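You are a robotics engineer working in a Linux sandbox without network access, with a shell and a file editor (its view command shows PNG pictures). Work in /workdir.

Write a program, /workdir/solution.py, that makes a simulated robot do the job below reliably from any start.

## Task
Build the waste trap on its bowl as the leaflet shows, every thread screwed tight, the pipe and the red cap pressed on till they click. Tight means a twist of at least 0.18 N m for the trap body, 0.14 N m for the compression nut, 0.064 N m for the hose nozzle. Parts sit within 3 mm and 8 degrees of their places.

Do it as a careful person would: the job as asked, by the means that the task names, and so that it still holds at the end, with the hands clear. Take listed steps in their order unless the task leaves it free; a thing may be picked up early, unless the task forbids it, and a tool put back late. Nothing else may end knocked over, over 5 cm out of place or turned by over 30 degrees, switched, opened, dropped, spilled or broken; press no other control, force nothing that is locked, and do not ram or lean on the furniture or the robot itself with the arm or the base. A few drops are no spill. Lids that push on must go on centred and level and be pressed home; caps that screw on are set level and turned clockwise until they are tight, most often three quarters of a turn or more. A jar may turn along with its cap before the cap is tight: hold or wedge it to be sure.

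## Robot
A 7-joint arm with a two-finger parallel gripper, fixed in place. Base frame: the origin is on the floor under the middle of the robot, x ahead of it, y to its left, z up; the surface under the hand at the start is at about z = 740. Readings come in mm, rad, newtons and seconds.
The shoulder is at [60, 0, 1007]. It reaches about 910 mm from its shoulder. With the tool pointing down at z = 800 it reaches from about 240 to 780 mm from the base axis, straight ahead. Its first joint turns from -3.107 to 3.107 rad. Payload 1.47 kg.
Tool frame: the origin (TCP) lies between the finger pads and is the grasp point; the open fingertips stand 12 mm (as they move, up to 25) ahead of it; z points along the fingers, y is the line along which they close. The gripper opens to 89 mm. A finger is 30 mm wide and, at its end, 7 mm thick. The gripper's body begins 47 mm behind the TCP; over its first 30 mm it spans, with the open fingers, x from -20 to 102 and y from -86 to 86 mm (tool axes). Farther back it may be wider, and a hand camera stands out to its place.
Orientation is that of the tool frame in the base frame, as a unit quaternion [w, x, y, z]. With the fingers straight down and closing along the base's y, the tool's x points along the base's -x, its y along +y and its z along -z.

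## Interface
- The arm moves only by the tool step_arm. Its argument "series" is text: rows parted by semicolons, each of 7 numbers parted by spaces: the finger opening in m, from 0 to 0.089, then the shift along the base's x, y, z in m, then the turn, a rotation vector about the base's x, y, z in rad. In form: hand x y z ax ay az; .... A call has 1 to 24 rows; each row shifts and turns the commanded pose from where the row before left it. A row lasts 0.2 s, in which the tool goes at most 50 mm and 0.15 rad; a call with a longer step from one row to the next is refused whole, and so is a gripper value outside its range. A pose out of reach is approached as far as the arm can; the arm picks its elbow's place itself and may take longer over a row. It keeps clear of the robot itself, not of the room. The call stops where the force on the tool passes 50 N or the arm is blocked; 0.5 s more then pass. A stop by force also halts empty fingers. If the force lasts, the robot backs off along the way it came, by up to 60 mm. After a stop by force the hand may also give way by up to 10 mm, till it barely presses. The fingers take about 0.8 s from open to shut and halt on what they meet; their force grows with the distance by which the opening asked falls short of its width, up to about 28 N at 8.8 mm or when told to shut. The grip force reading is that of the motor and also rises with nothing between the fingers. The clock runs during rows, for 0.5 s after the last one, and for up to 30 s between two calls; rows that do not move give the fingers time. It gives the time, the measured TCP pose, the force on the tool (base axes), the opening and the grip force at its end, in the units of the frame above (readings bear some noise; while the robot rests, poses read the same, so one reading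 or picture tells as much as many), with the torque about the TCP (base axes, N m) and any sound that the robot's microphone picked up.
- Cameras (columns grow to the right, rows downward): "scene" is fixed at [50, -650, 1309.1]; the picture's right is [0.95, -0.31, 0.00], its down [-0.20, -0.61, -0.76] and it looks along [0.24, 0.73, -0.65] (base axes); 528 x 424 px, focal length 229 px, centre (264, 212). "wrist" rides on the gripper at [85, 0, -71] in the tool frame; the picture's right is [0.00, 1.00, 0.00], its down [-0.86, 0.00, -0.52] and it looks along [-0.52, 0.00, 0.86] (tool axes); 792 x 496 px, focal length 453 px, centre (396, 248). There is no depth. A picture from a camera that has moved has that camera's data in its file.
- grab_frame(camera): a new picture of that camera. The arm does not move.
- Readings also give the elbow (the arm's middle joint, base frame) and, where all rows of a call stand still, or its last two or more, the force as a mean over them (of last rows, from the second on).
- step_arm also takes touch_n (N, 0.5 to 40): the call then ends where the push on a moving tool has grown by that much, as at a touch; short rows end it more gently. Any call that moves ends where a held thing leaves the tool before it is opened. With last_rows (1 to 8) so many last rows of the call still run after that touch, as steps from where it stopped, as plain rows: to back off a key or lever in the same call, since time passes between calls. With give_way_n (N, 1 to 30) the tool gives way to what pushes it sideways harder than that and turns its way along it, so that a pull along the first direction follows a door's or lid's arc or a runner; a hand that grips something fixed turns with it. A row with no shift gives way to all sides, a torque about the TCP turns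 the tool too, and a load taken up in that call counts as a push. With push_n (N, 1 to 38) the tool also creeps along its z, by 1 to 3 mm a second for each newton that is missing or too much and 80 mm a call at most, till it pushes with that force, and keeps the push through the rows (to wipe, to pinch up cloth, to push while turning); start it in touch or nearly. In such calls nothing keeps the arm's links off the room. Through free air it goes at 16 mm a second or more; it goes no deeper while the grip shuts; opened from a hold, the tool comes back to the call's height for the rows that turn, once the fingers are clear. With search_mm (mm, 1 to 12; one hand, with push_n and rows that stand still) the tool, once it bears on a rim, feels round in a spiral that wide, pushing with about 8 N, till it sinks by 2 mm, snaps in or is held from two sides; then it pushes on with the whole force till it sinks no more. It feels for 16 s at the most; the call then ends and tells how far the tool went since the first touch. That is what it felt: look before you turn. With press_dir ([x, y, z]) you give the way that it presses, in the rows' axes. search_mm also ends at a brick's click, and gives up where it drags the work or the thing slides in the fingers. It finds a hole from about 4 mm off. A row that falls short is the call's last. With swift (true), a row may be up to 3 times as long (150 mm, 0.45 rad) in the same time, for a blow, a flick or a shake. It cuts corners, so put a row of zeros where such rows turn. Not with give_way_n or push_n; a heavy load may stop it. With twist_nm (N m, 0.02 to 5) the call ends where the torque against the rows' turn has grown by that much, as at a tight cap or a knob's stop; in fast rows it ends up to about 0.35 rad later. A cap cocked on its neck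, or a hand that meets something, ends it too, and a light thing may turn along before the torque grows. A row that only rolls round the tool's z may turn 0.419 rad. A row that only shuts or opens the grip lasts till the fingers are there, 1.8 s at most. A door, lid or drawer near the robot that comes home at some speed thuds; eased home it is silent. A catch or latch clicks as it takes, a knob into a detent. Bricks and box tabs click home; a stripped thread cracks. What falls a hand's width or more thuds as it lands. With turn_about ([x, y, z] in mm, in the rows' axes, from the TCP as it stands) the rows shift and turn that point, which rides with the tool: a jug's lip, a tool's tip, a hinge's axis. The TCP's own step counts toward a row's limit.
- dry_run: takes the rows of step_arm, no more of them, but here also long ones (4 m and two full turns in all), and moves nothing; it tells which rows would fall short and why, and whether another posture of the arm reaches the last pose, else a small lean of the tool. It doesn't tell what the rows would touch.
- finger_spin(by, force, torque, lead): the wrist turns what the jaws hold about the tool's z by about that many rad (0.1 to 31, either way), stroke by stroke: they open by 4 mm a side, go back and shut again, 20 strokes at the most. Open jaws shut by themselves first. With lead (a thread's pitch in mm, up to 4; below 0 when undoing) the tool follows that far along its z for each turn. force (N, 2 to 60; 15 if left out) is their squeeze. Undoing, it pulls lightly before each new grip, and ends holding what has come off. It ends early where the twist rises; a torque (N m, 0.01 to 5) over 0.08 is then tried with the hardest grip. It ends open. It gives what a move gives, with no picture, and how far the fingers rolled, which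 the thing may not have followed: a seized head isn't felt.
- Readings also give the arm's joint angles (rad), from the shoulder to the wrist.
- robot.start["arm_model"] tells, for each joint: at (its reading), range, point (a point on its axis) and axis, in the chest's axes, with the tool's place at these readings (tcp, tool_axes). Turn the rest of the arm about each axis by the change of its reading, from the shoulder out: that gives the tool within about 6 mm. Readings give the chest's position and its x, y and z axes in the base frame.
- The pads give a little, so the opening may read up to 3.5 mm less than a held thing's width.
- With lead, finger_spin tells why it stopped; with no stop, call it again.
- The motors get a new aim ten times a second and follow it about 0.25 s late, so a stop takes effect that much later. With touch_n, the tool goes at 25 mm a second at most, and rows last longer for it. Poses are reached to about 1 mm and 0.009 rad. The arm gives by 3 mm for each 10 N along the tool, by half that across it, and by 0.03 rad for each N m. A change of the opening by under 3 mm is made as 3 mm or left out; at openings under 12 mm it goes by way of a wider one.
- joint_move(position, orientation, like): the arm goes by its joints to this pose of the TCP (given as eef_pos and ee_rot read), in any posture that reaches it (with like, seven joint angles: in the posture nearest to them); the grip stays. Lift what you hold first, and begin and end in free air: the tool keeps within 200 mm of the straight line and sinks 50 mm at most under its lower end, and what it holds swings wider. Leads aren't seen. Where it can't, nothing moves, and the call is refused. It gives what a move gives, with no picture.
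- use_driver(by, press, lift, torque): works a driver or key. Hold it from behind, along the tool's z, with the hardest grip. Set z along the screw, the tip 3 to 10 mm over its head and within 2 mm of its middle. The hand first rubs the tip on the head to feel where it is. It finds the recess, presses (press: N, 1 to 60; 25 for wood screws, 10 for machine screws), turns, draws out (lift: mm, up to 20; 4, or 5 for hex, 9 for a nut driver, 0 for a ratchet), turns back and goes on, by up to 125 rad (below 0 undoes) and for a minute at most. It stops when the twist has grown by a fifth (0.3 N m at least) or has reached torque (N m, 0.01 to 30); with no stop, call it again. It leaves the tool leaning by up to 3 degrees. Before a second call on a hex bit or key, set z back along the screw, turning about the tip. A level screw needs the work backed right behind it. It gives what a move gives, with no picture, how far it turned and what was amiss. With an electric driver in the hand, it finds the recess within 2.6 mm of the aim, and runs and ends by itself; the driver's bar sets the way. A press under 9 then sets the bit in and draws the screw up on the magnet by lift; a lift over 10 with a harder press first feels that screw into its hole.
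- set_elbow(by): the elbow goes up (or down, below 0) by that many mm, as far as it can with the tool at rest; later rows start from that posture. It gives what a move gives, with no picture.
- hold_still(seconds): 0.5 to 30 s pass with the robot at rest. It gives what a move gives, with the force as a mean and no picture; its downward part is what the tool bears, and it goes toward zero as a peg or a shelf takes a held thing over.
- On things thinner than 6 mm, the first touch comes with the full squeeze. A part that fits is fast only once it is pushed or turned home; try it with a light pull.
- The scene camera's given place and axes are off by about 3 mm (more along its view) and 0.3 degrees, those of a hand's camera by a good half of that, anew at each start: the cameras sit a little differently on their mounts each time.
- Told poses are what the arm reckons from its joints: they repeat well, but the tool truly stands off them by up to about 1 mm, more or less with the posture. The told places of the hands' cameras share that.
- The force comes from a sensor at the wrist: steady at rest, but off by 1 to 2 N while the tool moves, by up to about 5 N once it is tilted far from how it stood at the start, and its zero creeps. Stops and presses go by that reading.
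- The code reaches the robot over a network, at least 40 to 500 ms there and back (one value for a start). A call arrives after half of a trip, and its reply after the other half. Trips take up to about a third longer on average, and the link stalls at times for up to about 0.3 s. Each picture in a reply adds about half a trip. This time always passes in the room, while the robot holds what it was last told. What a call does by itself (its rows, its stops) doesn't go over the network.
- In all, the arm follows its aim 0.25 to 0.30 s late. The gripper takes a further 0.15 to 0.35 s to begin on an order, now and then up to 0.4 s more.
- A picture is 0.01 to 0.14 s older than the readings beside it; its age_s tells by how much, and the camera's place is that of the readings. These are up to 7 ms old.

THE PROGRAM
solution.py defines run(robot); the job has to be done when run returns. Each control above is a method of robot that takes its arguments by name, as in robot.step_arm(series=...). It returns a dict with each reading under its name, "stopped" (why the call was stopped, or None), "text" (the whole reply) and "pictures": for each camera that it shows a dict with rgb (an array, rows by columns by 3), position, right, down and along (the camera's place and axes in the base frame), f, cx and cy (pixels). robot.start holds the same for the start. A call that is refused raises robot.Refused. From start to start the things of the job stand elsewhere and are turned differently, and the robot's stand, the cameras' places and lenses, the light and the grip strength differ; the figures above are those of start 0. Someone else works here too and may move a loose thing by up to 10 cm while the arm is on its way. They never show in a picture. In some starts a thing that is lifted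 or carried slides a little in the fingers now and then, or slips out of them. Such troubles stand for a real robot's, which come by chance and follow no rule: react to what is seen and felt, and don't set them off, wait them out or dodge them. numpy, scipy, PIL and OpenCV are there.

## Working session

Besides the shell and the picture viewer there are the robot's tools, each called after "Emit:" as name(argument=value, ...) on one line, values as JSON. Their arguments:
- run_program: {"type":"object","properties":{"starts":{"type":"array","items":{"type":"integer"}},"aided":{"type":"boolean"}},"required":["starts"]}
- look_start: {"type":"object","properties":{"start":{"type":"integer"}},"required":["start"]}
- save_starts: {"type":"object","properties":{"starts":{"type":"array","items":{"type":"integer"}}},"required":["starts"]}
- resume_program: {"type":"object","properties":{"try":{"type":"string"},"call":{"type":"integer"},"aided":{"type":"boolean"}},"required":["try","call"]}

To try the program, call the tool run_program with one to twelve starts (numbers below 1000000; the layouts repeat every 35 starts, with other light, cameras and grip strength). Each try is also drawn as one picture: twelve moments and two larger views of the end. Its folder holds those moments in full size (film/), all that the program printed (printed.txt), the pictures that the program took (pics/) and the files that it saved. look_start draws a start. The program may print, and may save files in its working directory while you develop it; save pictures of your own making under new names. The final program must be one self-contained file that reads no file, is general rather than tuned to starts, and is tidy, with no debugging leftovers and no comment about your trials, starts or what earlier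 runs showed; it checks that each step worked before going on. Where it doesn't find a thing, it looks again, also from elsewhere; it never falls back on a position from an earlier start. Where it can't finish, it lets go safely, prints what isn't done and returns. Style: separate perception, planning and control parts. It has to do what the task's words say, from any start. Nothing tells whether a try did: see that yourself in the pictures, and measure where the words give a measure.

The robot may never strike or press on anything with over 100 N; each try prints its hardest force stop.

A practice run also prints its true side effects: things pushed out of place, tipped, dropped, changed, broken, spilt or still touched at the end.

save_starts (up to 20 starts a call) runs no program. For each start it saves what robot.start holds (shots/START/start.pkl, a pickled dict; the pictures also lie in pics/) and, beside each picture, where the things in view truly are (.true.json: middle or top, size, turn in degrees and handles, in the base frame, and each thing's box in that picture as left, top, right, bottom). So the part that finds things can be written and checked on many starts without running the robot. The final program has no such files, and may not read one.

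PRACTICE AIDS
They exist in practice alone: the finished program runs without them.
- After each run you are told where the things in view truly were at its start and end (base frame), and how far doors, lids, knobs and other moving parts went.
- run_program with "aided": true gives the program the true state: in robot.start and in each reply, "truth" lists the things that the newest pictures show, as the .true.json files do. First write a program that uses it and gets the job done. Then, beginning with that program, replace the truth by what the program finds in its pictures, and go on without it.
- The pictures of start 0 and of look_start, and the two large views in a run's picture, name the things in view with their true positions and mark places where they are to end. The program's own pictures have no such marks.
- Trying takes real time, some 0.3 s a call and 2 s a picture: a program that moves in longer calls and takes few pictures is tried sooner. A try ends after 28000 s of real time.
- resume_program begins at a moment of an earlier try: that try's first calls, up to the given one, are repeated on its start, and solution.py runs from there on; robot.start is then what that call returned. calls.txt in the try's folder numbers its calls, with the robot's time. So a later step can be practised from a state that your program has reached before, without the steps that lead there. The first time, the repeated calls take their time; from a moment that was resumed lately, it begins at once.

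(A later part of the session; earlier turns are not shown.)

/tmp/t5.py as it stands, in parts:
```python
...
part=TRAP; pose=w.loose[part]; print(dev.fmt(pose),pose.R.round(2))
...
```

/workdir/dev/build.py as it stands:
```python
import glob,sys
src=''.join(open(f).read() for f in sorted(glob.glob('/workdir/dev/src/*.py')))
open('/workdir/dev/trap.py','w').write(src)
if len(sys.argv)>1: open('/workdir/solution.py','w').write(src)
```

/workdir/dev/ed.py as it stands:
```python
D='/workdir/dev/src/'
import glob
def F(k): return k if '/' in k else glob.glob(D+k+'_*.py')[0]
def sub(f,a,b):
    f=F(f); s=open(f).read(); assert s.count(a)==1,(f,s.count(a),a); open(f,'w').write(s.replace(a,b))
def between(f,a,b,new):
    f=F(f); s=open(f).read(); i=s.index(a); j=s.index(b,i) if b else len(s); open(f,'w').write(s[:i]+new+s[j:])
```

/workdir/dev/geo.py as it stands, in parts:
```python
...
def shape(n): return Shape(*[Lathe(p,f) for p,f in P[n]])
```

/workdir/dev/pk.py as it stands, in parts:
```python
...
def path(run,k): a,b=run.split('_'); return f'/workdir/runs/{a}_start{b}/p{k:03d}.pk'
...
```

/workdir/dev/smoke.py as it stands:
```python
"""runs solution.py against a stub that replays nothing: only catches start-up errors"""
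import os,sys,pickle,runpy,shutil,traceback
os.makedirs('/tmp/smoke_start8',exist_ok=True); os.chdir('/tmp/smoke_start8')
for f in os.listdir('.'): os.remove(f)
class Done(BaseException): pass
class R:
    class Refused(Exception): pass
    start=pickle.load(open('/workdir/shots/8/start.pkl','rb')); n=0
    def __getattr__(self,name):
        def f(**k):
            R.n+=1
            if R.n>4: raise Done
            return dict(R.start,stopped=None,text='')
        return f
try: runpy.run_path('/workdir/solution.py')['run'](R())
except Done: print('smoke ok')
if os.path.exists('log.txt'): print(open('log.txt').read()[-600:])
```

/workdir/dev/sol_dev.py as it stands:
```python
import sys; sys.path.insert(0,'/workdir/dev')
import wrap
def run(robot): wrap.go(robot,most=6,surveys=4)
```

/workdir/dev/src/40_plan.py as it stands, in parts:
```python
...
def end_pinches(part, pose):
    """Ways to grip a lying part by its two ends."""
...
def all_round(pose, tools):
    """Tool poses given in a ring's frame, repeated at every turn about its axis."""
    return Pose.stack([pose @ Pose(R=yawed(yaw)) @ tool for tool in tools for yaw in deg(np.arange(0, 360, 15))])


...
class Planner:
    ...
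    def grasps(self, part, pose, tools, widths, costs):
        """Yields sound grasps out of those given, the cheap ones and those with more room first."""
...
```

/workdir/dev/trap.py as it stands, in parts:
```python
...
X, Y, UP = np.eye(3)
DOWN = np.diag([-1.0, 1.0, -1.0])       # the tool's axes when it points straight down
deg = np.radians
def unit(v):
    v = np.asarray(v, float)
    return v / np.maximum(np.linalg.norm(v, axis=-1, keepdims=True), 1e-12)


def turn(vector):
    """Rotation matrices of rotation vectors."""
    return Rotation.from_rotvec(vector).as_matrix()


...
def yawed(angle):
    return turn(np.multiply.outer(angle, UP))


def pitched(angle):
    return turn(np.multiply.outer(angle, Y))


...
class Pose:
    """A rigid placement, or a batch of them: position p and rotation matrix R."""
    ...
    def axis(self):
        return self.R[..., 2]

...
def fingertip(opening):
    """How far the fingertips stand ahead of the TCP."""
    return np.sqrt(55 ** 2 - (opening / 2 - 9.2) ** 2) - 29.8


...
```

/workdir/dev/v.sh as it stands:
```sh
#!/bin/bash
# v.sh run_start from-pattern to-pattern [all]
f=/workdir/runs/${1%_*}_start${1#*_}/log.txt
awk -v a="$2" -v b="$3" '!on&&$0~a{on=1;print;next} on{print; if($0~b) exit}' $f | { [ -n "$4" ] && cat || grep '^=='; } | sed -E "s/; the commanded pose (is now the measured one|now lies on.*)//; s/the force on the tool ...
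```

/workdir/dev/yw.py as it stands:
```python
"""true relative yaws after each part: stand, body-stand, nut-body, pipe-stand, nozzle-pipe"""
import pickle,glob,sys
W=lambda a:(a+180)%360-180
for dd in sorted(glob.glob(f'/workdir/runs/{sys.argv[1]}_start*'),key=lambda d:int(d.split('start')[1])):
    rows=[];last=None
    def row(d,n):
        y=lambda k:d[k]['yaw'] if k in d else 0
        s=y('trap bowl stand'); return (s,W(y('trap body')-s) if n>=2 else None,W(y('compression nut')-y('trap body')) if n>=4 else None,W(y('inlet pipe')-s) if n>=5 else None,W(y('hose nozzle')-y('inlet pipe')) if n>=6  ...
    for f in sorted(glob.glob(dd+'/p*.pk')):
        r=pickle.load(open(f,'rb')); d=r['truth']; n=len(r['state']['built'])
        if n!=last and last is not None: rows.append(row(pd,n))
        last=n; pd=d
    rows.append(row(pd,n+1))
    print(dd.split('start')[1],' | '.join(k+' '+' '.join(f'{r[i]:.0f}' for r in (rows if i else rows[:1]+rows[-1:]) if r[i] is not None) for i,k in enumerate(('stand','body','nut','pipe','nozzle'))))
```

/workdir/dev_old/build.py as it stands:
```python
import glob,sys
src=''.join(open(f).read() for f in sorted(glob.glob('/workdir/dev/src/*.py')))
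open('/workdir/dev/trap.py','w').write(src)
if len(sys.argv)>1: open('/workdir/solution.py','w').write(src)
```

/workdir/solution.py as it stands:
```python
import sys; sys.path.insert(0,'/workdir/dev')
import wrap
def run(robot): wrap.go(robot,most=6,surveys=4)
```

```bash
cd /workdir; python3 - <<'E'
import sys; sys.path.insert(0,'dev')
from ed import *
between('40',"def end_pinches(part, pose):","def all_round(",'''def level_pinches(centre, across, width):
    """Ways to grip something with the fingers side by side and the hand at any slant."""
    across = unit(across * [1, 1, 0])
    frame = np.column_stack([np.cross(across, UP), across, UP])
    slants, flips, depths = (a.ravel() for a in np.meshgrid(deg(np.arange(-60, 61, 10)), (0, np.pi), (-4, 2, 8)))
    turns = frame @ pitched(slants) @ DOWN @ yawed(flips)
    tools = Pose(centre - turns[:, :, 2] * (fingertip(width) - depths)[:, None], turns)
    return tools, np.full(len(tools), width), slants ** 2 - 0.03 * depths


def fetching_pinches(part, pose):
    """Yields ways to grip a lying part that serve only to fetch it nearer: by its two ends, or by its side branch."""
    if part.shape.height < 75:
        yield level_pinches(pose.p + pose.axis * part.shape.height / 2, pose.axis, part.shape.height)
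    if part.keyed:
        piece = part.shape.pieces[-1]
        (radius, low, high), branch = max(piece.drums, key=lambda drum: drum[0]), pose @ piece.frame
        yield level_pinches(branch.p + branch.axis * (low + high) / 2, np.cross(UP, branch.axis), 2 * radius)


''')
between('40',"        if abs(pose.axis[2]) < 0.3 and part.shape.height < 75:",None,'''        for ways in fetching_pinches(part, pose) if abs(pose.axis[2]) < 0.3 else ():
            yield from ((grasp, pose.R) for grasp in self.grasps(part, pose, *ways))
''')
E
python3 dev/build.py; sed -i 's/^why(\*end_pinches.*/[why(*x,8) for x in fetching_pinches(part,pose)]/; s/^for tilts in.*/t=pl.transfer(part,pose,np.array(pl.views(pose.p,250,part)[-1][1])); print(dev.fmt(t)); print(np.degrees(angle_between(t.grasp.tool(t.rest).axis,-UP)))/' /tmp/t5.py; python3 /tmp/t5.py; tail -3 dev/src/40_plan.py; head -3 dev/src/50_control.py
```

```text
<[355.6 801.8 774.6] t95.2 y-77.4> [[ 0.2 -0.1  1. ]
 [-1.   0.1  0.2]
 [-0.1 -1.  -0.1]]
78 reach 0 0 0
78 reach 16 16 16
slant40 w44 up1 j7 -1.1 arm38 own [0.6 4.6 5. ] room [ 5.7 -6.2] st [1.]
slant40 w44 up1 j7 2.0 arm38 own [0.6 4.6 5. ] room [ 5.7 -6.2] st [1.]
slant50 w44 up1 j7 1.8 arm24 own [0.6 3.5 5. ] room [-9.9 -6.3] st [1.]
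slant50 w44 up1 j7 -1.4 arm24 own [0.6 3.5 5. ] room [ 6.1 -6.3] st [1.]
slant40 w44 up1 j7 -1.1 arm42 own [0.7 4.8 5. ] room [ 7.  -5.7] st [1.]
slant40 w44 up1 j7 2.0 arm42 own [0.7 4.8 5. ] room [ 7.  -5.7] st [1.]
slant50 w44 up1 j7 1.7 arm27 own [0.6 4.6 5. ] room [-6.6 -6.2] st [1.]
slant50 w44 up1 j7 -1.4 arm27 own [0.6 4.6 5. ] room [ 6.1 -6.2] st [1.]
slant60 w44 up1 j7 1.4 arm9 own [0.6 4.6 5. ] room [-27.4  -5.2] st [1.]
slant60 w44 up1 j7 -1.7 arm9 own [0.6 4.6 5. ] room [ 5.1 -5.2] st [1.]
slant50 w44 up1 j7 -1.4 arm30 own [0.6 4.7 5. ] room [ 6.1 -6.3] st [1.]
slant50 w44 up1 j7 1.7 arm30 own [0.6 4.7 5. ] room [-3.  -6.3] st [1.]
slant60 w44 up1 j7 1.4 arm11 own [0.6 4.6 5. ] room [-24.4  -6.1] st [1.]
slant60 w44 up1 j7 -1.8 arm11 own [0.6 4.6 5. ] room [ 5.1 -6.1] st [1.]
None
            yield from ((grasp, resting_turn(grasp, tilts)) for grasp in itertools.islice(grasps, 30))
        for ways in fetching_pinches(part, pose) if abs(pose.axis[2]) < 0.3 else ():
            yield from ((grasp, pose.R) for grasp in self.grasps(part, pose, *ways))


# ======================================================================================Traceback (most recent call last):
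  File "/tmp/t5.py", line 16, in <module>
    t=pl.transfer(part,pose,np.array(pl.views(pose.p,250,part)[-1][1])); print(dev.fmt(t)); print(np.degrees(angle_between(t.grasp.tool(t.rest).axis,-UP)))
                                                                                                                           ^^^^^^^
AttributeError: 'NoneType' object has no attribute 'grasp'
```

```bash
cd /workdir; python3 - <<'E'
import sys; sys.path.insert(0,'dev')
from ed import *
between('40',"def level_pinches(","def fetching_pinches(",'''def level_pinches(centre, across, width, banks=(0,)):
    """Ways to grip something with the fingers side by side, or banked to one side, and the hand at any slant."""
    across = unit(across * [1, 1, 0])
    frame = np.column_stack([np.cross(across, UP), across, UP])
    banks, slants, flips, depths = (a.ravel() for a in np.meshgrid(banks, deg(np.arange(-60, 61, 10)), (0, np.pi), (-4, 2, 8)))
    turns = frame @ turn(np.outer(banks, X)) @ pitched(slants) @ DOWN @ yawed(flips)
    tools = Pose(centre - turns[:, :, 2] * (fingertip(width) - depths)[:, None], turns)
    return tools, np.full(len(tools), width), slants ** 2 + banks ** 2 - 0.03 * depths


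''')
sub('40',"np.cross(UP, branch.axis), 2 * radius)","np.cross(UP, branch.axis), 2 * radius,\n                            deg(np.arange(-30, 31, 10)))")
E
python3 dev/build.py; python3 /tmp/t5.py | tail -9
```

```text
slant31 w44 up1 j7 2.3 arm42 own [0.5 4.5 5. ] room [ 5.3 -5.1] st [1.]
slant41 w44 up1 j7 2.0 arm42 own [0.5 3.7 5. ] room [-4.8 -6.2] st [1.]
slant41 w44 up1 j7 -1.1 arm42 own [0.5 3.7 5. ] room [ 3.5 -6.2] st [1.]
slant41 w44 up1 j7 2.5 arm42 own [0.3 4.4 5. ] room [-2.8  9.4] st [0.9]
slant41 w44 up1 j7 -0.7 arm42 own [0.3 4.4 5. ] room [-2.8  9.4] st [0.9]
slant36 w44 up1 j7 -0.8 arm42 own [0.4 4.4 5. ] room [2.9 5.1] st [1.]
slant36 w44 up1 j7 2.7 arm42 own [0.4 4.3 5. ] room [ 1. 12.] st [1.]
T(G(w44/58 <[ 52.  -27.7  25.5] t66.2 y-177.4>) rest <[463.7 316.7 771.8] t95.2 y122.6>)
27.990890717782857
```

```bash
cd /workdir; cp dev/sol_dev.py solution.py; python3 dev/smoke.py | head -1
```

```text
smoke ok
```

Emit:
run_program(starts=[18,19,20,21,22,23,24,25,27,28], aided=true)

```text
start 18: the program ran to its end; ended at 1572 s after 750 calls; force stops 0; side effects: st nozzle is still touched; picture: runs/044_start18/film.png
truly, at the start (base frame, mm): trap bowl stand middle [358.0, 313.0, 770.0], turned 43.0 degrees; sealing ring middle [134.0, 472.0, 768.0], turned -37.0 degrees; compression washer middle [53.0, 532.0, 769.0], turned -37.0 degrees; flat washer middle [581.0, 46.0, 768.0], turned -29.0 degrees; trap body middle [237.0, 575.0, 787.0], turned 37.0 degrees; compression nut middle [82.0, 416.0, 759.0], turned 58.0 degrees; inlet pipe middle [714.0, 141.0, 764.0], turned -43.0 degrees; hose nozzle middle [665.0, -31.0, 753.0], turned -109.0 degrees; blanking cap middle [543.0, 156.0, 758.0], turned 154.0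 degrees; trap leaflet middle [562.0, 534.0, 873.0], turned -45.0 degrees; inlet parts board middle [563.0, 137.0, 759.0], turned -29.0 degrees; trap parts board middle [135.0, 558.0, 754.0], turned -37.0 degrees
truly, at the end (base frame, mm): trap bowl stand middle [358.0, 312.0, 770.0], turned 43.0 degrees; flat washer middle [581.0, 46.0, 768.0], turned -29.0 degrees; trap body middle [351.0, 323.0, 825.0], turned 34.0 degrees; compression nut middle [358.0, 312.0, 857.0], turned -40.0 degrees; inlet pipe middle [338.0, 299.0, 875.0], turned 34.0 degrees; hose nozzle middle [222.0, 383.0, 807.0], turned -57.0 degrees; blanking cap middle [543.0, 156.0, 758.0], turned 154.0 degrees; trap parts board middle [135.0, 558.0, 754.0], turned -37.0 degrees; trap leaflet middle [562.0, 534.0, 873.0], turned -45.0 degrees; inlet parts board middle [563.0, 137.0, 759.0], turned -29.0 degrees
truly, parts that move: worktop joint sample thumb wheel turns from 0 (shut) to 1080 (open) degrees: 0 at the start, 0 to 0 on the way, 0 at the end
trap body: the fingers missed it
hose nozzle: the fingers missed it
hose nozzle: the fingers missed it
hose nozzle: a move was refused (it found no way there; nothing moved)
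a move was refused (it found no way there; nothing moved)
hose nozzle: it does not go on
hose nozzle: it does not go on
hose nozzle: there is no clear way
ABORT

start 19: the program ran to its end; ended at 338 s after 211 calls; force stops 0; side effects: none; picture: runs/044_start19/film.png
truly, at the start (base frame, mm): trap bowl stand middle [496.0, 142.0, 770.0], turned 64.0 degrees; sealing ring middle [540.0, 353.0, 768.0], turned -82.0 degrees; compression washer middle [526.0, 452.0, 769.0], turned -82.0 degrees; flat washer middle [536.0, -217.0, 768.0], turned -71.0 degrees; trap body middle [687.0, 522.0, 787.0], turned -55.0 degrees; compression nut middle [447.0, 451.0, 758.0], turned -122.0 degrees; inlet pipe middle [622.0, -135.0, 774.0], turned -141.0 degrees; hose nozzle middle [584.0, -310.0, 753.0], turned 10.0 degrees; blanking cap middle [570.0, -102.0, 759.0], turned 144.0 degrees; inlet parts board middle [582.0, -137.0, 759.0], turned -71.0 degrees
truly, at the end (base frame, mm): trap bowl stand middle [496.0, 142.0, 770.0], turned 64.0 degrees; sealing ring middle [517.0, 164.0, 788.0], turned -91.0 degrees; compression washer middle [526.0, 451.0, 769.0], turned -82.0 degrees; flat washer middle [536.0, -217.0, 768.0], turned -71.0 degrees; trap body middle [687.0, 521.0, 787.0], turned -55.0 degrees; compression nut middle [447.0, 451.0, 758.0], turned -123.0 degrees; inlet pipe middle [622.0, -135.0, 774.0], turned -141.0 degrees; hose nozzle middle [584.0, -310.0, 753.0], turned 10.0 degrees; blanking cap middle [570.0, -102.0, 759.0], turned 144.0 degrees; inlet parts board middle [582.0, -137.0, 759.0], turned -71.0 degrees
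sealing ring: it has left the fingers
sealing ring: it is not to be seen
ABORT

start 20: the program ran to its end; ended at 1182 s after 601 calls; force stops 0; side effects: none; picture: runs/044_start20/film.png
truly, at the start (base frame, mm): trap bowl stand middle [364.0, 359.0, 770.0], turned -133.0 degrees; sealing ring middle [173.0, 447.0, 768.0], turned -43.0 degrees; compression washer middle [100.0, 515.0, 769.0], turned -43.0 degrees; flat washer middle [596.0, 90.0, 768.0], turned -44.0 degrees; trap body middle [280.0, 492.0, 787.0], turned 1.0 degrees; compression nut middle [216.0, 688.0, 761.0], turned -173.0 degrees; inlet pipe middle [633.0, 187.0, 784.0], turned -19.0 degrees; hose nozzle middle [683.0, 27.0, 752.0], turned -144.0 degrees; blanking cap middle [533.0, 152.0, 758.0], turned 73.0 degrees; trap parts board middle [184.0, 532.0, 754.0], turned -43.0 degrees
truly, at the end (base frame, mm): trap bowl stand middle [363.0, 359.0, 770.0], turned -138.0 degrees; flat washer middle [596.0, 90.0, 768.0], turned -44.0 degrees; trap body middle [371.0, 349.0, 825.0], turned -142.0 degrees; compression nut middle [363.0, 359.0, 858.0], turned 148.0 degrees; inlet pipe middle [380.0, 377.0, 875.0], turned -133.0 degrees; hose nozzle middle [683.0, 27.0, 752.0], turned -144.0 degrees; trap leaflet middle [649.0, 504.0, 873.0], turned -44.0 degrees; inlet parts board middle [602.0, 182.0, 759.0], turned -44.0 degrees; trap parts board middle [184.0, 532.0, 754.0], turned -43.0 degrees
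inlet pipe: it did not click
inlet pipe: it did not click
inlet pipe: it does not face as it should
inlet pipe: it does not face as it should
inlet pipe: it does not face as it should
inlet pipe: it does not face as it should
inlet pipe: it does not face as it should
ABORT

start 21: the program ran to its end; ended at 1354 s after 705 calls; force stops 0; side effects: none; picture: runs/044_start21/film.png
truly, at the start (base frame, mm): trap bowl stand middle [319.0, 313.0, 770.0], turned -105.0 degrees; sealing ring middle [110.0, 447.0, 768.0], turned -48.0 degrees; compression washer middle [43.0, 521.0, 769.0], turned -48.0 degrees; trap body middle [290.0, 522.0, 787.0], turned -127.0 degrees; compression nut middle [90.0, 643.0, 761.0], turned 131.0 degrees; inlet pipe middle [586.0, 154.0, 771.0], turned -111.0 degrees; hose nozzle middle [518.0, 91.0, 769.0], turned -39.0 degrees; blanking cap middle [422.0, 192.0, 746.0], turned 111.0 degrees; trap parts board middle [129.0, 531.0, 754.0], turned -48.0 degrees
truly, at the end (base frame, mm): trap bowl stand middle [319.0, 313.0, 770.0], turned -107.0 degrees; flat washer middle [319.0, 312.0, 912.0], turned -6.0 degrees; trap body middle [332.0, 309.0, 825.0], turned -105.0 degrees; compression nut middle [319.0, 313.0, 858.0], turned 83.0 degrees; inlet pipe middle [326.0, 337.0, 875.0], turned -105.0 degrees; hose nozzle middle [336.0, 376.0, 908.0], turned 15.0 degrees; blanking cap middle [336.0, 376.0, 921.0], turned -139.0 degrees; trap leaflet middle [484.0, 565.0, 873.0], turned -46.0 degrees; trap parts board middle [129.0, 531.0, 754.0], turned -48.0 degrees; inlet parts board middle [570.0, 139.0, 759.0], turned -39.0 degrees
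compression nut: it is no longer where it was
red cap: it does not go on
red cap: it does not go on
The trap is built.

start 22: the program ran to its end; ended at 1077 s after 530 calls; force stops 0; side effects: none; picture: runs/044_start22/film.png
truly, at the start (base frame, mm): trap bowl stand middle [354.0, 321.0, 770.0], turned -86.0 degrees; sealing ring middle [139.0, 478.0, 768.0], turned -33.0 degrees; compression washer middle [55.0, 533.0, 769.0], turned -33.0 degrees; flat washer middle [533.0, 9.0, 768.0], turned -50.0 degrees; trap body middle [261.0, 568.0, 787.0], turned -103.0 degrees; compression nut middle [166.0, 694.0, 761.0], turned -81.0 degrees; inlet pipe middle [557.0, 189.0, 771.0], turned 53.0 degrees; hose nozzle middle [585.0, 42.0, 769.0], turned -28.0 degrees; blanking cap middle [456.0, 216.0, 746.0], turned -50.0 degrees; trap parts board middle [135.0, 564.0, 754.0], turned -33.0 degrees; trap leaflet middle [599.0, 439.0, 873.0], turned -49.0 degrees
truly, at the end (base frame, mm): trap bowl stand middle [354.0, 320.0, 770.0], turned -86.0 degrees; flat washer middle [354.0, 320.0, 912.0], turned -10.0 degrees; trap body middle [367.0, 321.0, 825.0], turned -86.0 degrees; compression nut middle [354.0, 320.0, 858.0], turned -126.0 degrees; inlet pipe middle [352.0, 345.0, 875.0], turned -86.0 degrees; hose nozzle middle [349.0, 386.0, 908.0], turned 52.0 degrees; blanking cap middle [349.0, 386.0, 921.0], turned -77.0 degrees; trap leaflet middle [599.0, 439.0, 873.0], turned -49.0 degrees; inlet parts board middle [548.0, 99.0, 759.0], turned -50.0 degrees; trap parts board middle [135.0, 564.0, 754.0], turned -33.0 degrees
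The trap is built.

start 23: the program ran to its end; ended at 1229 s after 619 calls; force stops 0; side effects: none; picture: runs/044_start23/film.png
truly, at the start (base frame, mm): trap bowl stand middle [398.0, 427.0, 770.0], turned -158.0 degrees; sealing ring middle [150.0, 615.0, 768.0], turned -60.0 degrees; compression washer middle [101.0, 702.0, 769.0], turned -60.0 degrees; flat washer middle [600.0, 164.0, 768.0], turned -56.0 degrees; trap body middle [295.0, 694.0, 787.0], turned 81.0 degrees; compression nut middle [230.0, 810.0, 761.0], turned 139.0 degrees; inlet pipe middle [669.0, 225.0, 784.0], turned 8.0 degrees; hose nozzle middle [561.0, 222.0, 769.0], turned -56.0 degrees; blanking cap middle [618.0, 442.0, 746.0], turned -36.0 degrees; inlet parts board middle [625.0, 253.0, 759.0], turned -56.0 degrees
truly, at the end (base frame, mm): trap bowl stand middle [397.0, 426.0, 770.0], turned -165.0 degrees; flat washer middle [397.0, 426.0, 912.0], turned -13.0 degrees; trap body middle [401.0, 414.0, 825.0], turned -165.0 degrees; compression nut middle [397.0, 426.0, 858.0], turned 50.0 degrees; inlet pipe middle [422.0, 432.0, 875.0], turned -168.0 degrees; hose nozzle middle [462.0, 440.0, 908.0], turned -57.0 degrees; blanking cap middle [462.0, 440.0, 921.0], turned -162.0 degrees; inlet parts board middle [625.0, 253.0, 759.0], turned -56.0 degrees; trap leaflet middle [595.0, 712.0, 873.0], turned -46.0 degrees; trap parts board middle [186.0, 694.0, 754.0], turned -60.0 degrees
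truly, parts that move: worktop joint sample thumb wheel turns from 0 (shut) to 1080 (open) degrees: 0 at the start, 0 to 0 on the way, 0 at the end
inlet pipe: it does not face as it should
The trap is built.

start 24: the program ran to its end; ended at 1181 s after 615 calls; force stops 0; side effects: none; picture: runs/044_start24/film.png
truly, at the start (base frame, mm): trap bowl stand middle [319.0, 400.0, 770.0], turned 81.0 degrees; sealing ring middle [160.0, 588.0, 768.0], turned -42.0 degrees; compression washer middle [86.0, 655.0, 769.0], turned -42.0 degrees; flat washer middle [555.0, 177.0, 768.0], turned -42.0 degrees; trap body middle [281.0, 648.0, 787.0], turned 99.0 degrees; compression nut middle [6.0, 622.0, 758.0], turned 173.0 degrees; inlet pipe middle [649.0, 247.0, 771.0], turned -23.0 degrees; hose nozzle middle [590.0, 322.0, 769.0], turned 48.0 degrees; blanking cap middle [554.0, 349.0, 758.0], turned 65.0 degrees; trap parts board middle [170.0, 674.0, 754.0], turned -42.0 degrees
truly, at the end (base frame, mm): trap bowl stand middle [319.0, 400.0, 770.0], turned 81.0 degrees; flat washer middle [538.0, 339.0, 754.0], turned -12.0 degrees; trap body middle [307.0, 401.0, 825.0], turned 83.0 degrees; compression nut middle [319.0, 400.0, 858.0], turned 155.0 degrees; inlet pipe middle [316.0, 375.0, 875.0], turned 83.0 degrees; hose nozzle middle [312.0, 334.0, 908.0], turned 136.0 degrees; blanking cap middle [312.0, 334.0, 921.0], turned -177.0 degrees; inlet parts board middle [556.0, 269.0, 759.0], turned -42.0 degrees; trap leaflet middle [561.0, 671.0, 873.0], turned -48.0 degrees
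sealing ring: it has left the fingers
flat washer: it has left the fingers
flat washer: the fingers missed it
flat washer: the fingers missed it
flat washer: the fingers missed it
flat washer: the fingers missed it
flat washer: the fingers missed it
ABORT

start 25: the program ran to its end; ended at 1121 s after 561 calls; force stops 0; side effects: none; picture: runs/044_start25/film.png
truly, at the start (base frame, mm): trap bowl stand middle [444.0, 351.0, 770.0], turned -146.0 degrees; sealing ring middle [199.0, 530.0, 768.0], turned -31.0 degrees; compression washer middle [113.0, 581.0, 769.0], turned -31.0 degrees; flat washer middle [613.0, 83.0, 768.0], turned -55.0 degrees; trap body middle [124.0, 675.0, 787.0], turned 59.0 degrees; compression nut middle [206.0, 733.0, 761.0], turned 106.0 degrees; inlet pipe middle [681.0, 80.0, 767.0], turned 162.0 degrees; hose nozzle middle [685.0, 226.0, 769.0], turned 29.0 degrees; blanking cap middle [536.0, 229.0, 758.0], turned 113.0 degrees; inlet parts board middle [634.0, 173.0, 759.0], turned -54.0 degrees; trap leaflet middle [679.0, 536.0, 873.0], turned -40.0 degrees
truly, at the end (base frame, mm): trap bowl stand middle [445.0, 352.0, 770.0], turned -145.0 degrees; flat washer middle [445.0, 352.0, 912.0], turned -11.0 degrees; trap body middle [452.0, 342.0, 825.0], turned -144.0 degrees; compression nut middle [445.0, 352.0, 857.0], turned 24.0 degrees; inlet pipe middle [465.0, 366.0, 875.0], turned -147.0 degrees; hose nozzle middle [500.0, 389.0, 908.0], turned 71.0 degrees; blanking cap middle [500.0, 389.0, 921.0], turned 76.0 degrees; trap leaflet middle [679.0, 536.0, 873.0], turned -40.0 degrees; inlet parts board middle [634.0, 173.0, 759.0], turned -54.0 degrees
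sealing ring: it has left the fingers
The trap is built.

start 27: the program ran to its end; ended at 1211 s after 614 calls; force stops 0; side effects: none; picture: runs/044_start27/film.png
truly, at the start (base frame, mm): trap bowl stand middle [417.0, 386.0, 770.0], turned 115.0 degrees; sealing ring middle [244.0, 525.0, 768.0], turned -34.0 degrees; compression washer middle [161.0, 581.0, 769.0], turned -34.0 degrees; flat washer middle [621.0, 102.0, 768.0], turned -39.0 degrees; trap body middle [372.0, 569.0, 785.0], turned -4.0 degrees; compression nut middle [94.0, 538.0, 760.0], turned 136.0 degrees; inlet pipe middle [737.0, 155.0, 764.0], turned 65.0 degrees; hose nozzle middle [630.0, 227.0, 769.0], turned 35.0 degrees; blanking cap middle [472.0, 269.0, 746.0], turned -88.0 degrees; trap parts board middle [242.0, 611.0, 754.0], turned -34.0 degrees
truly, at the end (base frame, mm): trap bowl stand middle [417.0, 386.0, 770.0], turned 113.0 degrees; flat washer middle [417.0, 386.0, 912.0], turned 7.0 degrees; trap body middle [405.0, 381.0, 825.0], turned 113.0 degrees; compression nut middle [417.0, 386.0, 858.0], turned 100.0 degrees; inlet pipe middle [426.0, 363.0, 875.0], turned 112.0 degrees; hose nozzle middle [442.0, 325.0, 908.0], turned 112.0 degrees; blanking cap middle [442.0, 325.0, 921.0], turned -24.0 degrees; trap leaflet middle [662.0, 577.0, 873.0], turned -45.0 degrees; inlet parts board middle [619.0, 194.0, 759.0], turned -39.0 degrees; trap parts board middle [242.0, 611.0, 754.0], turned -34.0 degrees
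trap body: it is no longer where it was
inlet pipe: it did not click
The trap is built.

start 28: the program ran to its end; ended at 1256 s after 661 calls; force stops 0; side effects: none; picture: runs/044_start28/film.png
truly, at the start (base frame, mm): trap bowl stand middle [430.0, 470.0, 770.0], turned 154.0 degrees; sealing ring middle [246.0, 567.0, 768.0], turned -38.0 degrees; compression washer middle [167.0, 628.0, 769.0], turned -38.0 degrees; flat washer middle [617.0, 133.0, 768.0], turned -42.0 degrees; trap body middle [392.0, 799.0, 767.0], turned -42.0 degrees; compression nut middle [185.0, 512.0, 758.0], turned 28.0 degrees; inlet pipe middle [774.0, 177.0, 763.0], turned 67.0 degrees; hose nozzle middle [653.0, 277.0, 769.0], turned -175.0 degrees; blanking cap middle [594.0, 424.0, 746.0], turned -7.0 degrees
truly, at the end (base frame, mm): trap bowl stand middle [429.0, 470.0, 770.0], turned 147.0 degrees; flat washer middle [429.0, 470.0, 912.0], turned 7.0 degrees; trap body middle [422.0, 459.0, 825.0], turned 147.0 degrees; compression nut middle [429.0, 470.0, 858.0], turned 16.0 degrees; inlet pipe middle [450.0, 456.0, 875.0], turned 147.0 degrees; hose nozzle middle [484.0, 434.0, 908.0], turned 163.0 degrees; blanking cap middle [484.0, 434.0, 921.0], turned -162.0 degrees; trap parts board middle [249.0, 653.0, 754.0], turned -38.0 degrees; trap leaflet middle [648.0, 661.0, 873.0], turned -43.0 degrees; inlet parts board middle [620.0, 225.0, 759.0], turned -42.0 degrees
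trap body: it has left the fingers
trap body: it has left the fingers
The trap is built.
```

```bash
cd /workdir; python3 dev/sum.py 044 | cut -c1-620; python3 dev/yw.py 044
```

```text
18 |ring sv h P12 P12 P13 |body [147:the fingers missed it] h +++ |comp h |nut h -+++ |pipe h *snap P16 |nozz put h rg *thud [466:the fingers missed it] put h h rg *thud [563:the fingers missed it] put h HIGH [634:a move was refused (it] put !636 HIGH [639:a move was refused (it] h h h [658:it does not go on] put h h h [711:it does not go on] put h HIGH [748:there is no clear way] ABORT END t=1572 cpu=180
19 |ring sv h [58:it has left the finger] sv sv [151:it is not to be seen] sv ABORT END t=338 cpu=167
20 |ring sv h P14 |body h +++ |comp h |nut h +++ |pipe h P15 [338:it did not click] rg P10 [375:it did not click] rg *snap P29 rg P12 rg P12 rg P12 rg P12 ABORT END t=1182 cpu=153
21 |ring sv h |body h +++ |comp h |nut [206:it is no longer where ] h + -+ |pipe h *snap P28 |nozz h +++ |cap put put h h h [524:it does not go on] put h h h [592:it does not go on] put h *snap P22 |flat h END t=1354 cpu=142
22 |ring sv h P13 P12 |body h +++ |comp h |nut h + -+ |pipe h *snap P26 |nozz h +++ |cap put h *snap P13 |flat h END t=1077 cpu=119
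23 |ring sv h |body put h +++ |comp h |nut put h +++ |pipe h *snap P16 rg P12 |nozz h +++ |cap put h *snap P11 |flat h END t=1229 cpu=143
24 |ring sv [55:it has left the finger] h P14 |body h +++ |comp h |nut h + -+ |pipe h *snap P28 |nozz h +++ |cap h *snap P14 |flat h [500:it has left the finger] [523:the fingers missed it] [546:the fingers missed it] [569:the fingers missed it] [592:the fingers missed it] [615:the fingers missed it] ABORT END t=1181 cpu=120
25 |ring sv [54:it has left the finger] h |body h +++ |comp h |nut put h +++ |pipe h *snap P16 |nozz h ++ -+ |cap h *snap P23 |flat h END t=1121 cpu=165
27 |ring sv h |body [94:it is no longer where ] h +++ |comp h |nut h +++ |pipe put h P22 [367:it did not click] rg *snap P19 |nozz h +++ |cap put h *snap P18 |flat h END t=1211 cpu=144
28 |ring sv h |body put [106:it has left the finger] put [135:it has left the finger] put h ++ -+ |comp h |nut h +++ |pipe put h rg *snap P27 |nozz h +++ |cap put h *snap P13 |flat h END t=1256 cpu=144
18 stand 43 43 | body 5 5 1 1 -9 | nut -74 -74 -74 | pipe 1 -9 | nozzle 122
19 stand 64 64 | body  | nut  | pipe  | nozzle 
20 stand -133 -138 | body 1 1 -4 -4 | nut -71 -70 | pipe 5 | nozzle 
21 stand -105 -107 | body 6 6 1 1 2 2 2 | nut -171 -171 -172 -172 -172 | pipe 2 2 2 2 | nozzle 120 120 120
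22 stand -86 -86 | body 5 5 0 0 0 0 0 | nut -40 -40 -40 -40 -40 | pipe 0 0 0 0 | nozzle 138 138 138
23 stand -158 -165 | body 5 5 0 0 0 0 0 | nut -145 -145 -145 -145 -145 | pipe -3 -3 -3 -3 | nozzle 111 111 111
24 stand 81 81 | body 5 5 1 1 2 2 2 | nut 73 73 72 72 72 | pipe 2 2 2 2 | nozzle 53 53 53
25 stand -146 -145 | body 6 6 1 1 1 1 1 | nut 167 167 168 168 168 | pipe -2 -2 -2 -2 | nozzle -142 -142 -142
27 stand 115 113 | body 6 6 0 0 0 0 0 | nut -13 -13 -13 -13 -13 | pipe -1 -1 -1 -1 | nozzle 0 0 0
28 stand 154 147 | body 4 4 0 0 0 0 0 | nut -131 -131 -131 -131 -131 | pipe 0 0 0 0 | nozzle 16 16 16
```

```bash
cd /workdir; for s in 20 21 22 23 24 25 27 28; do echo -n "$s: "; grep finge runs/044_start$s/log.txt | grep '^#' | sed -E "s/.*'torque': ([0-9.]{3,5}).*j7=([-0-9.]*).*rolled: ([-0-9.]*)'.*/\3>\2/" | tr '\n' ' '; echo; done; W=170 dev/v.sh 044_20 '= compression nut' '= END' | grep -v 'carry\|press()\|hover\|read_hold' | sed -n 7,60p
```

```text
20: 0.297>-2.19 0.0>-2.18 0.0>-2.16 0.157>1.51 0.017>1.62 0.017>1.68 
21: 0.314>0.74 0.017>0.80 0.0>0.82 0.157>1.35 0.244>1.59 0.017>1.73 0.157>1.17 0.017>1.38 0.017>1.58 
22: 0.297>0.67 0.017>0.79 0.017>0.88 0.297>1.31 0.244>1.56 0.017>1.72 0.157>0.90 0.017>1.03 0.017>1.15 
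23: 0.017>0.62 0.0>0.65 0.0>0.65 0.017>-0.40 0.017>-0.29 0.017>-0.22 0.017>-0.45 0.017>-0.38 0.017>-0.32 
24: 0.314>1.60 0.017>1.68 0.017>1.74 0.175>1.75 0.244>2.00 0.035>2.11 0.035>1.00 0.017>1.24 0.017>1.39 
25: 0.0>-0.59 0.0>-0.58 0.0>-0.57 0.314>-0.07 0.017>0.03 0.0>0.04 0.017>-0.50 0.017>-0.39 0.244>-0.15 0.0>-0.13 
27: 0.0>-0.54 0.0>-0.53 0.0>-0.49 0.035>-0.39 0.035>-0.29 0.035>-0.14 0.035>0.45 0.017>0.67 0.035>0.74 
28: 0.017>-0.05 0.0>-0.02 0.244>0.21 0.0>0.27 0.035>-0.35 0.017>-0.24 0.017>-0.15 0.017>-1.81 0.017>-1.67 0.017>-1.57 
= recheck(nut pic39) -> <[215.3 689.3 753.9] t0.0 y1.3> mid[215.4 689.3 762.9] true@0:[215.0, 688.0, 761.0] t0 y-173.0 z[752.0, 770.0]
= close_on() -> None 
= set_on() #248 t=514
= track_stand() -> True <[364.1 359.6 740.7] t0.0 y-132.9>true@0:[364.0, 359.0, 770.0] t0 y-133.0 z[740.0, 801.0]
= touch_down() -> -1.41 
= screw_home(nut) #253 t=541
= screw(18.4) #256 t=544
= spin(0.6 0.161) -> True 
= spin(0.25 0.3) -> True 
= spin(0.25 0.3) -> True 
= screw -> True 
= inspect(nut) #281 t=646
= track_stand() -> True <[363. 359.4 740.7] t0.0 y-138.2>true@0:[363.0, 359.0, 770.0] t0 y-138.0 z[740.0, 801.0]
= read_on_trap() -> S(<[362.9 359.2 849.6] t1.2 y-138.2> o0.93 s0.45 m1.23) mid[363. 359.1 858.6] true@0:[363.0, 359.0, 858.0] t0 y147.0 z[849.0, 867.0]
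= inspect -> <[362.9 359.2 849.6] t1.2 y-138.2> 
= ======== inlet pipe call 288 cpu 81
= find_loose(inlet pipe) #288 t=656
= search(inlet pipe [pic44 pic45]) -> S(<[671.6 160.5 764.7] t40.0 y161.4> o0.98 s0.56 m1.19) mid[632.7 187.8 784.3] true@0:[633.0, 187.0, 784.0] t40 y-19.0 z[711.0, 856.
= find_loose -> <[671.6 160.5 764.7] t40.0 y161.4> 
= transfer() -> T(G(w55/69 <[-14.4 0. 94.9] t170.0 y-37.2>) rest None) 
= pick(G(w55/69 <[-14.4 0. 94.9] t170.0 y-37.2>)) #295 t=666
= recheck(inlet pipe pic46) -> <[671.1 160.7 765.1] t40.3 y161.5> mid[632.1 188.1 784.5] true@0:[633.0, 187.0, 784.0] t40 y-19.0 z[711.0, 856.0]
= close_on() -> None 
= set_on() #308 t=690
= track_stand() -> True <[363.2 359.1 740.5] t0.0 y-138.4>true@0:[363.0, 359.0, 770.0] t0 y-138.0 z[740.0, 801.0]
= touch_down() -> None 
= press_home(inlet pipe) #317 t=726
= track_stand() -> True <[363.1 359.8 740.8] t0.0 y-138.5>true@0:[363.0, 359.0, 770.0] t0 y-138.0 z[740.0, 801.0]
= touch_down() -> 1.09 
= thumb(inlet pipe 46) -> [15.3 0.093] 
= press_home SETBACK it did not click
= recover() #338 t=755
= inspect(inlet pipe) #340 t=758
= track_stand() -> True <[363. 358.9 740. ] t0.0 y-138.5>true@0:[363.0, 359.0, 770.0] t0 y-138.0 z[740.0, 801.0]
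= read_on_trap() -> S(<[363.4 359.2 831.9] t0.9 y44.5> o0.98 s0.53 m1.18) mid[381.4 377.2 876.5] true@0:[381.0, 377.0, 876.0] t1 y-135.0 z[830.0, 922.0] cpu5
= inspect -> <[363.4 359.2 831.9] t0.9 y44.5> 
= press_home(inlet pipe) #348 t=768
= regrasp(inlet pipe 0.0531) #348 t=768
= track_stand() -> True <[363.4 359.7 740.4] t0.0 y-138.5>true@0:[363.0, 359.0, 770.0] t0 y-138.0 z[740.0, 801.0]
= close_on() -> None 
= track_stand() -> True <[363.3 359.8 740.6] t0.0 y-138.5>true@0:[363.0, 359.0, 770.0] t0 y-138.0 z[740.0, 801.0]
= touch_down() -> 1.21 
= thumb(inlet pipe 46) -> [10.4 0.814] 
= press_home SETBACK it did not click
= recover() #375 t=814
= inspect(inlet pipe) #377 t=816
= track_stand() -> True <[363.1 359.1 739.3] t0.0 y-138.5>true@0:[363.0, 359.0, 770.0] t0 y-138.0 z[740.0, 801.0]
= read_on_trap() -> S(<[363.6 359.4 831.4] t0.8 y45.2> o0.98 s0.51 m1.15) mid[381.3 377.5 876.1] true@0:[381.0, 377.0, 876.0] t1 y-135.0 z[830.0, 921.0] cpu5
= inspect -> <[363.6 359.4 831.4] t0.8 y45.2> 
= press_home(inlet pipe) #385 t=827
= regrasp(inlet pipe 0.0648) #385 t=827
= track_stand() -> True <[363.4 359.9 740.1] t0.0 y-138.4>true@0:[363.0, 359.0, 770.0] t0 y-138.0 z[740.0, 801.0]
= close_on() -> None 
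= track_stand() -> True <[363.3 359.9 740.5] t0.0 y-138.4>true@0:[363.0, 359.0, 770.0] t0 y-138.0 z[740.0, 801.0]
```

```bash
cd /workdir; awk '/^#3(2[6-9]|3[0-9]|5[5-9]|6[0-2]|7[0-5]) |^#39[3-9] /' runs/044_start20/log.txt | sed -E 's/ +/ /g; s/; the commanded.*//' | cut -c1-175;  W=170 dev/v.sh 044_20 '= compression nut' '= END' | grep 'read_on_trap\|regrasp(' | tail -10 | cut -c1-150
```

```text
#326 step_12 {'touch_n': 2} p=[363.2 359.6 945.8] tl=0.0 j7=0.08 F=[-1.2 -0.2 0.7] T=[0.01, -0.15, 0.0] w=42.0/42 ff=0.3 ['stopped in row 8: the force on the tool changed by a
#327 step_2 p=[363.1 359.7 945.8] tl=0.1 j7=0.08 F=[-1.2 0.1 0.3] T=[0.0, -0.16, 0.01] w=41.7/42 ff=0.1 
#328 step_1 p=[363.4 359.5 945. ] tl=0.0 j7=0.08 F=[-1.4 -0.8 3.1] T=[-0.06, -0.14, 0.0] w=42.0/42 ff=1.0 
#329 step_1 p=[363.1 359.1 944.9] tl=0.1 j7=0.08 F=[-1.5 -0.8 5.1] T=[-0.07, -0.1, 0.0] w=42.0/42 ff=0.5 
#330 step_1 p=[362.8 358.7 944.8] tl=0.3 j7=0.08 F=[-1.2 0.1 7.8] T=[-0.09, -0.11, 0.01] w=42.0/42 ff=0.4 
#331 step_1 p=[362.8 358.6 944.7] tl=0.4 j7=0.08 F=[-1.4 -0.1 10.7] T=[-0.1, -0.09, 0.01] w=42.3/42 ff=1.2 
#332 step_1 p=[362.3 358.5 944.6] tl=0.3 j7=0.09 F=[ 0.2 0.5 12.8] T=[-0.02, -0.2, 0.01] w=42.3/42 ff=2.3 
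#333 step_1 p=[362.4 358.4 944.5] tl=0.4 j7=0.08 F=[-0.9 0.5 15.7] T=[-0.02, -0.12, 0.01] w=42.9/42 ff=3.2 
#334 step_1 p=[361.9 357.9 941.8] tl=0.3 j7=0.09 F=[-0.4 1.5 13.2] T=[0.09, -0.26, 0.01] w=52.8/42 ff=3.9 
#335 step_1 p=[362. 358.4 945.6] tl=0.6 j7=0.08 F=[-2.3 -1. 5.8] T=[-0.14, -0.14, -0.01] w=35.7/42 ff=0.0 ['stopped in row 1: the held thing left the tool
#336 step_1 p=[361.6 358.7 944.8] tl=0.1 j7=0.08 F=[-1.7 -0.5 4.2] T=[-0.02, -0.16, 0.0] w=42.0/42 ff=0.1 
#337 step_3 p=[361.5 358.1 954.8] tl=0.1 j7=0.08 F=[-1.6 0.4 0.3] T=[-0.03, -0.22, 0.02] w=42.3/42 ff=0.1 
#338 step_1 p=[361.7 358.3 972.8] tl=0.0 j7=0.08 F=[-1.1 0.4 0. ] T=[-0.03, -0.15, 0.01] w=42.3/42 ff=0.0 
#339 step_3 p=[361.7 358. 985.5] tl=0.1 j7=0.08 F=[-1.2 0.3 0.2] T=[-0.01, -0.16, 0.01] w=42.3/42 ff=0.0 
#355 step_1 p=[363.2 360.2 930.2] tl=0.3 j7=0.09 F=[-1.2 0.4 0.4] T=[-0.03, -0.17, 0.01] w=54.9/0 ff=27.6 
#356 step_1 {'twist_nm': 0.5} p=[363.2 360.2 930.2] tl=0.2 j7=0.14 F=[-1.3 0.5 0.2] T=[-0.04, -0.15, 0.02] w=54.9/0 ff=27.7 
#357 step_1 p=[363.2 360.2 930.2] tl=0.2 j7=0.14 F=[-1.2 0.5 0.1] T=[-0.04, -0.15, 0.01] w=63.9/64 ff=0.2 
#358 step_4 p=[363.3 360.3 942. ] tl=0.2 j7=0.14 F=[-0.9 0.3 0. ] T=[0.0, -0.12, 0.0] w=63.9/64 ff=0.1 
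#359 step_2 p=[363. 360.2 979.7] tl=0.3 j7=0.13 F=[-1.2 0.6 0.3] T=[-0.05, -0.17, 0.01] w=63.9/64 ff=0.0 
#360 step_1 p=[363.2 360.3 979.9] tl=0.2 j7=0.13 F=[-1.2 0.3 0.3] T=[0.0, -0.15, 0.0] w=42.0/42 ff=0.0 
#361 joint p=[363.3 360.6 974.3] tl=0.2 j7=0.09 F=[-1. 0.4 0.3] T=[-0.02, -0.12, 0.01] w=42.0/42 ff=0.0 
#362 step_1 p=[363.2 360.5 974.4] tl=0.3 j7=0.09 F=[-1.1 0.3 0.4] T=[0.0, -0.15, 0.0] w=42.0/42 ff=0.0 
#370 step_1 p=[363.1 358.9 944.7] tl=0.3 j7=0.09 F=[-1.3 0. 10.7] T=[-0.07, -0.11, 0.01] w=42.9/42 ff=1.2 
#371 step_1 p=[362.2 358.1 941.9] tl=0.3 j7=0.09 F=[-0.7 0.6 10.8] T=[-0.05, -0.1, 0.04] w=51.9/42 ff=2.2 
#372 step_1 p=[361.6 358.9 945.3] tl=0.0 j7=0.09 F=[-1. 0.2 0.5] T=[0.0, -0.11, 0.01] w=42.0/42 ff=0.0 ['stopped in row 1: the held thing left the tool
#373 step_1 p=[361.8 358.9 945.3] tl=0.0 j7=0.09 F=[-1.2 0.4 0.8] T=[-0.04, -0.12, 0.01] w=42.0/42 ff=0.2 
#374 step_4 p=[362.2 359.2 957.2] tl=0.1 j7=0.09 F=[-1.1 0.3 0.3] T=[-0.02, -0.14, 0.01] w=42.0/42 ff=0.0 
#375 step_1 p=[362.1 359.4 974.4] tl=0.1 j7=0.09 F=[-0.9 0.1 0.7] T=[0.01, -0.1, 0.0] w=42.0/42 ff=0.1 
#393 step_1 {'twist_nm': 0.5} p=[363.1 360.4 930.3] tl=0.2 j7=0.15 F=[-0.8 0.5 0.7] T=[-0.05, -0.07, 0.02] w=54.9/0 ff=27.4 
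#394 step_1 p=[363.2 360.4 930.3] tl=0.2 j7=0.15 F=[-0.8 0.4 0.6] T=[-0.03, -0.09, 0.02] w=63.9/64 ff=0.1 
#395 step_4 p=[362.9 360.1 942.2] tl=0.2 j7=0.15 F=[-0.7 0. 0.5] T=[0.03, -0.08, 0.01] w=63.9/64 ff=0.0 
#396 step_2 p=[363.3 360.1 980.1] tl=0.2 j7=0.15 F=[-1. 0.6 -0.2] T=[-0.06, -0.13, 0.02] w=63.9/64 ff=0.0 
#397 step_1 p=[363.3 360.2 980. ] tl=0.2 j7=0.15 F=[-0.8 0.2 0.3] T=[-0.03, -0.12, 0.01] w=42.0/42 ff=0.1 
#398 joint p=[363.1 360.3 974. ] tl=0.1 j7=0.09 F=[-0.9 0.2 0.4] T=[0.0, -0.11, 0.01] w=42.0/42 ff=0.0 
#399 step_1 p=[363.2 360.4 974.3] tl=0.2 j7=0.09 F=[-0.9 0.1 0.4] T=[0.0, -0.1, 0.03] w=42.0/42 ff=0.1 
= read_on_trap() -> S(<[363.7 359. 829.9] t0.3 y46.0> o0.98 s0.53 m1.17) mid[380.7 376.9 875. ] true@0:[380.0, 377.0, 875.0] t0 y-134.0 z[830.0, 920.0
= read_on_trap() -> S(<[363.9 359. 830. ] t0.4 y46.1> o0.99 s0.51 m1.16) mid[380.8 377. 875.1] true@0:[380.0, 377.0, 875.0] t0 y-134.0 z[830.0, 920.0]
= regrasp(inlet pipe 0.0772) #480 t=984
= read_on_trap() -> S(<[363.2 359.1 830. ] t0.3 y46.1> o0.98 s0.53 m1.18) mid[380.2 377.1 875.1] true@0:[380.0, 377.0, 875.0] t0 y-134.0 z[830.0, 920.
= read_on_trap() -> S(<[363.6 359.1 829.8] t0.4 y46.2> o0.99 s0.50 m1.15) mid[380.5 377.1 874.9] true@0:[380.0, 377.0, 875.0] t0 y-134.0 z[830.0, 920.
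= regrasp(inlet pipe 0.0786) #524 t=1057
= read_on_trap() -> S(<[363.4 359.1 830.1] t0.3 y46.4> o0.98 s0.53 m1.17) mid[380.2 377.2 875.2] true@0:[380.0, 377.0, 875.0] t0 y-134.0 z[830.0, 920.
= read_on_trap() -> S(<[364. 359.1 829.5] t0.5 y46.5> o0.99 s0.48 m1.14) mid[380.7 377.2 874.6] true@0:[380.0, 377.0, 875.0] t0 y-134.0 z[830.0, 920.0
= regrasp(inlet pipe 0.0845) #567 t=1129
= read_on_trap() -> S(<[363.4 359.2 829.8] t0.3 y46.4> o0.98 s0.49 m1.15) mid[380.3 377.3 874.9] true@0:[380.0, 377.0, 875.0] t0 y-133.0 z[830.0, 920.
```

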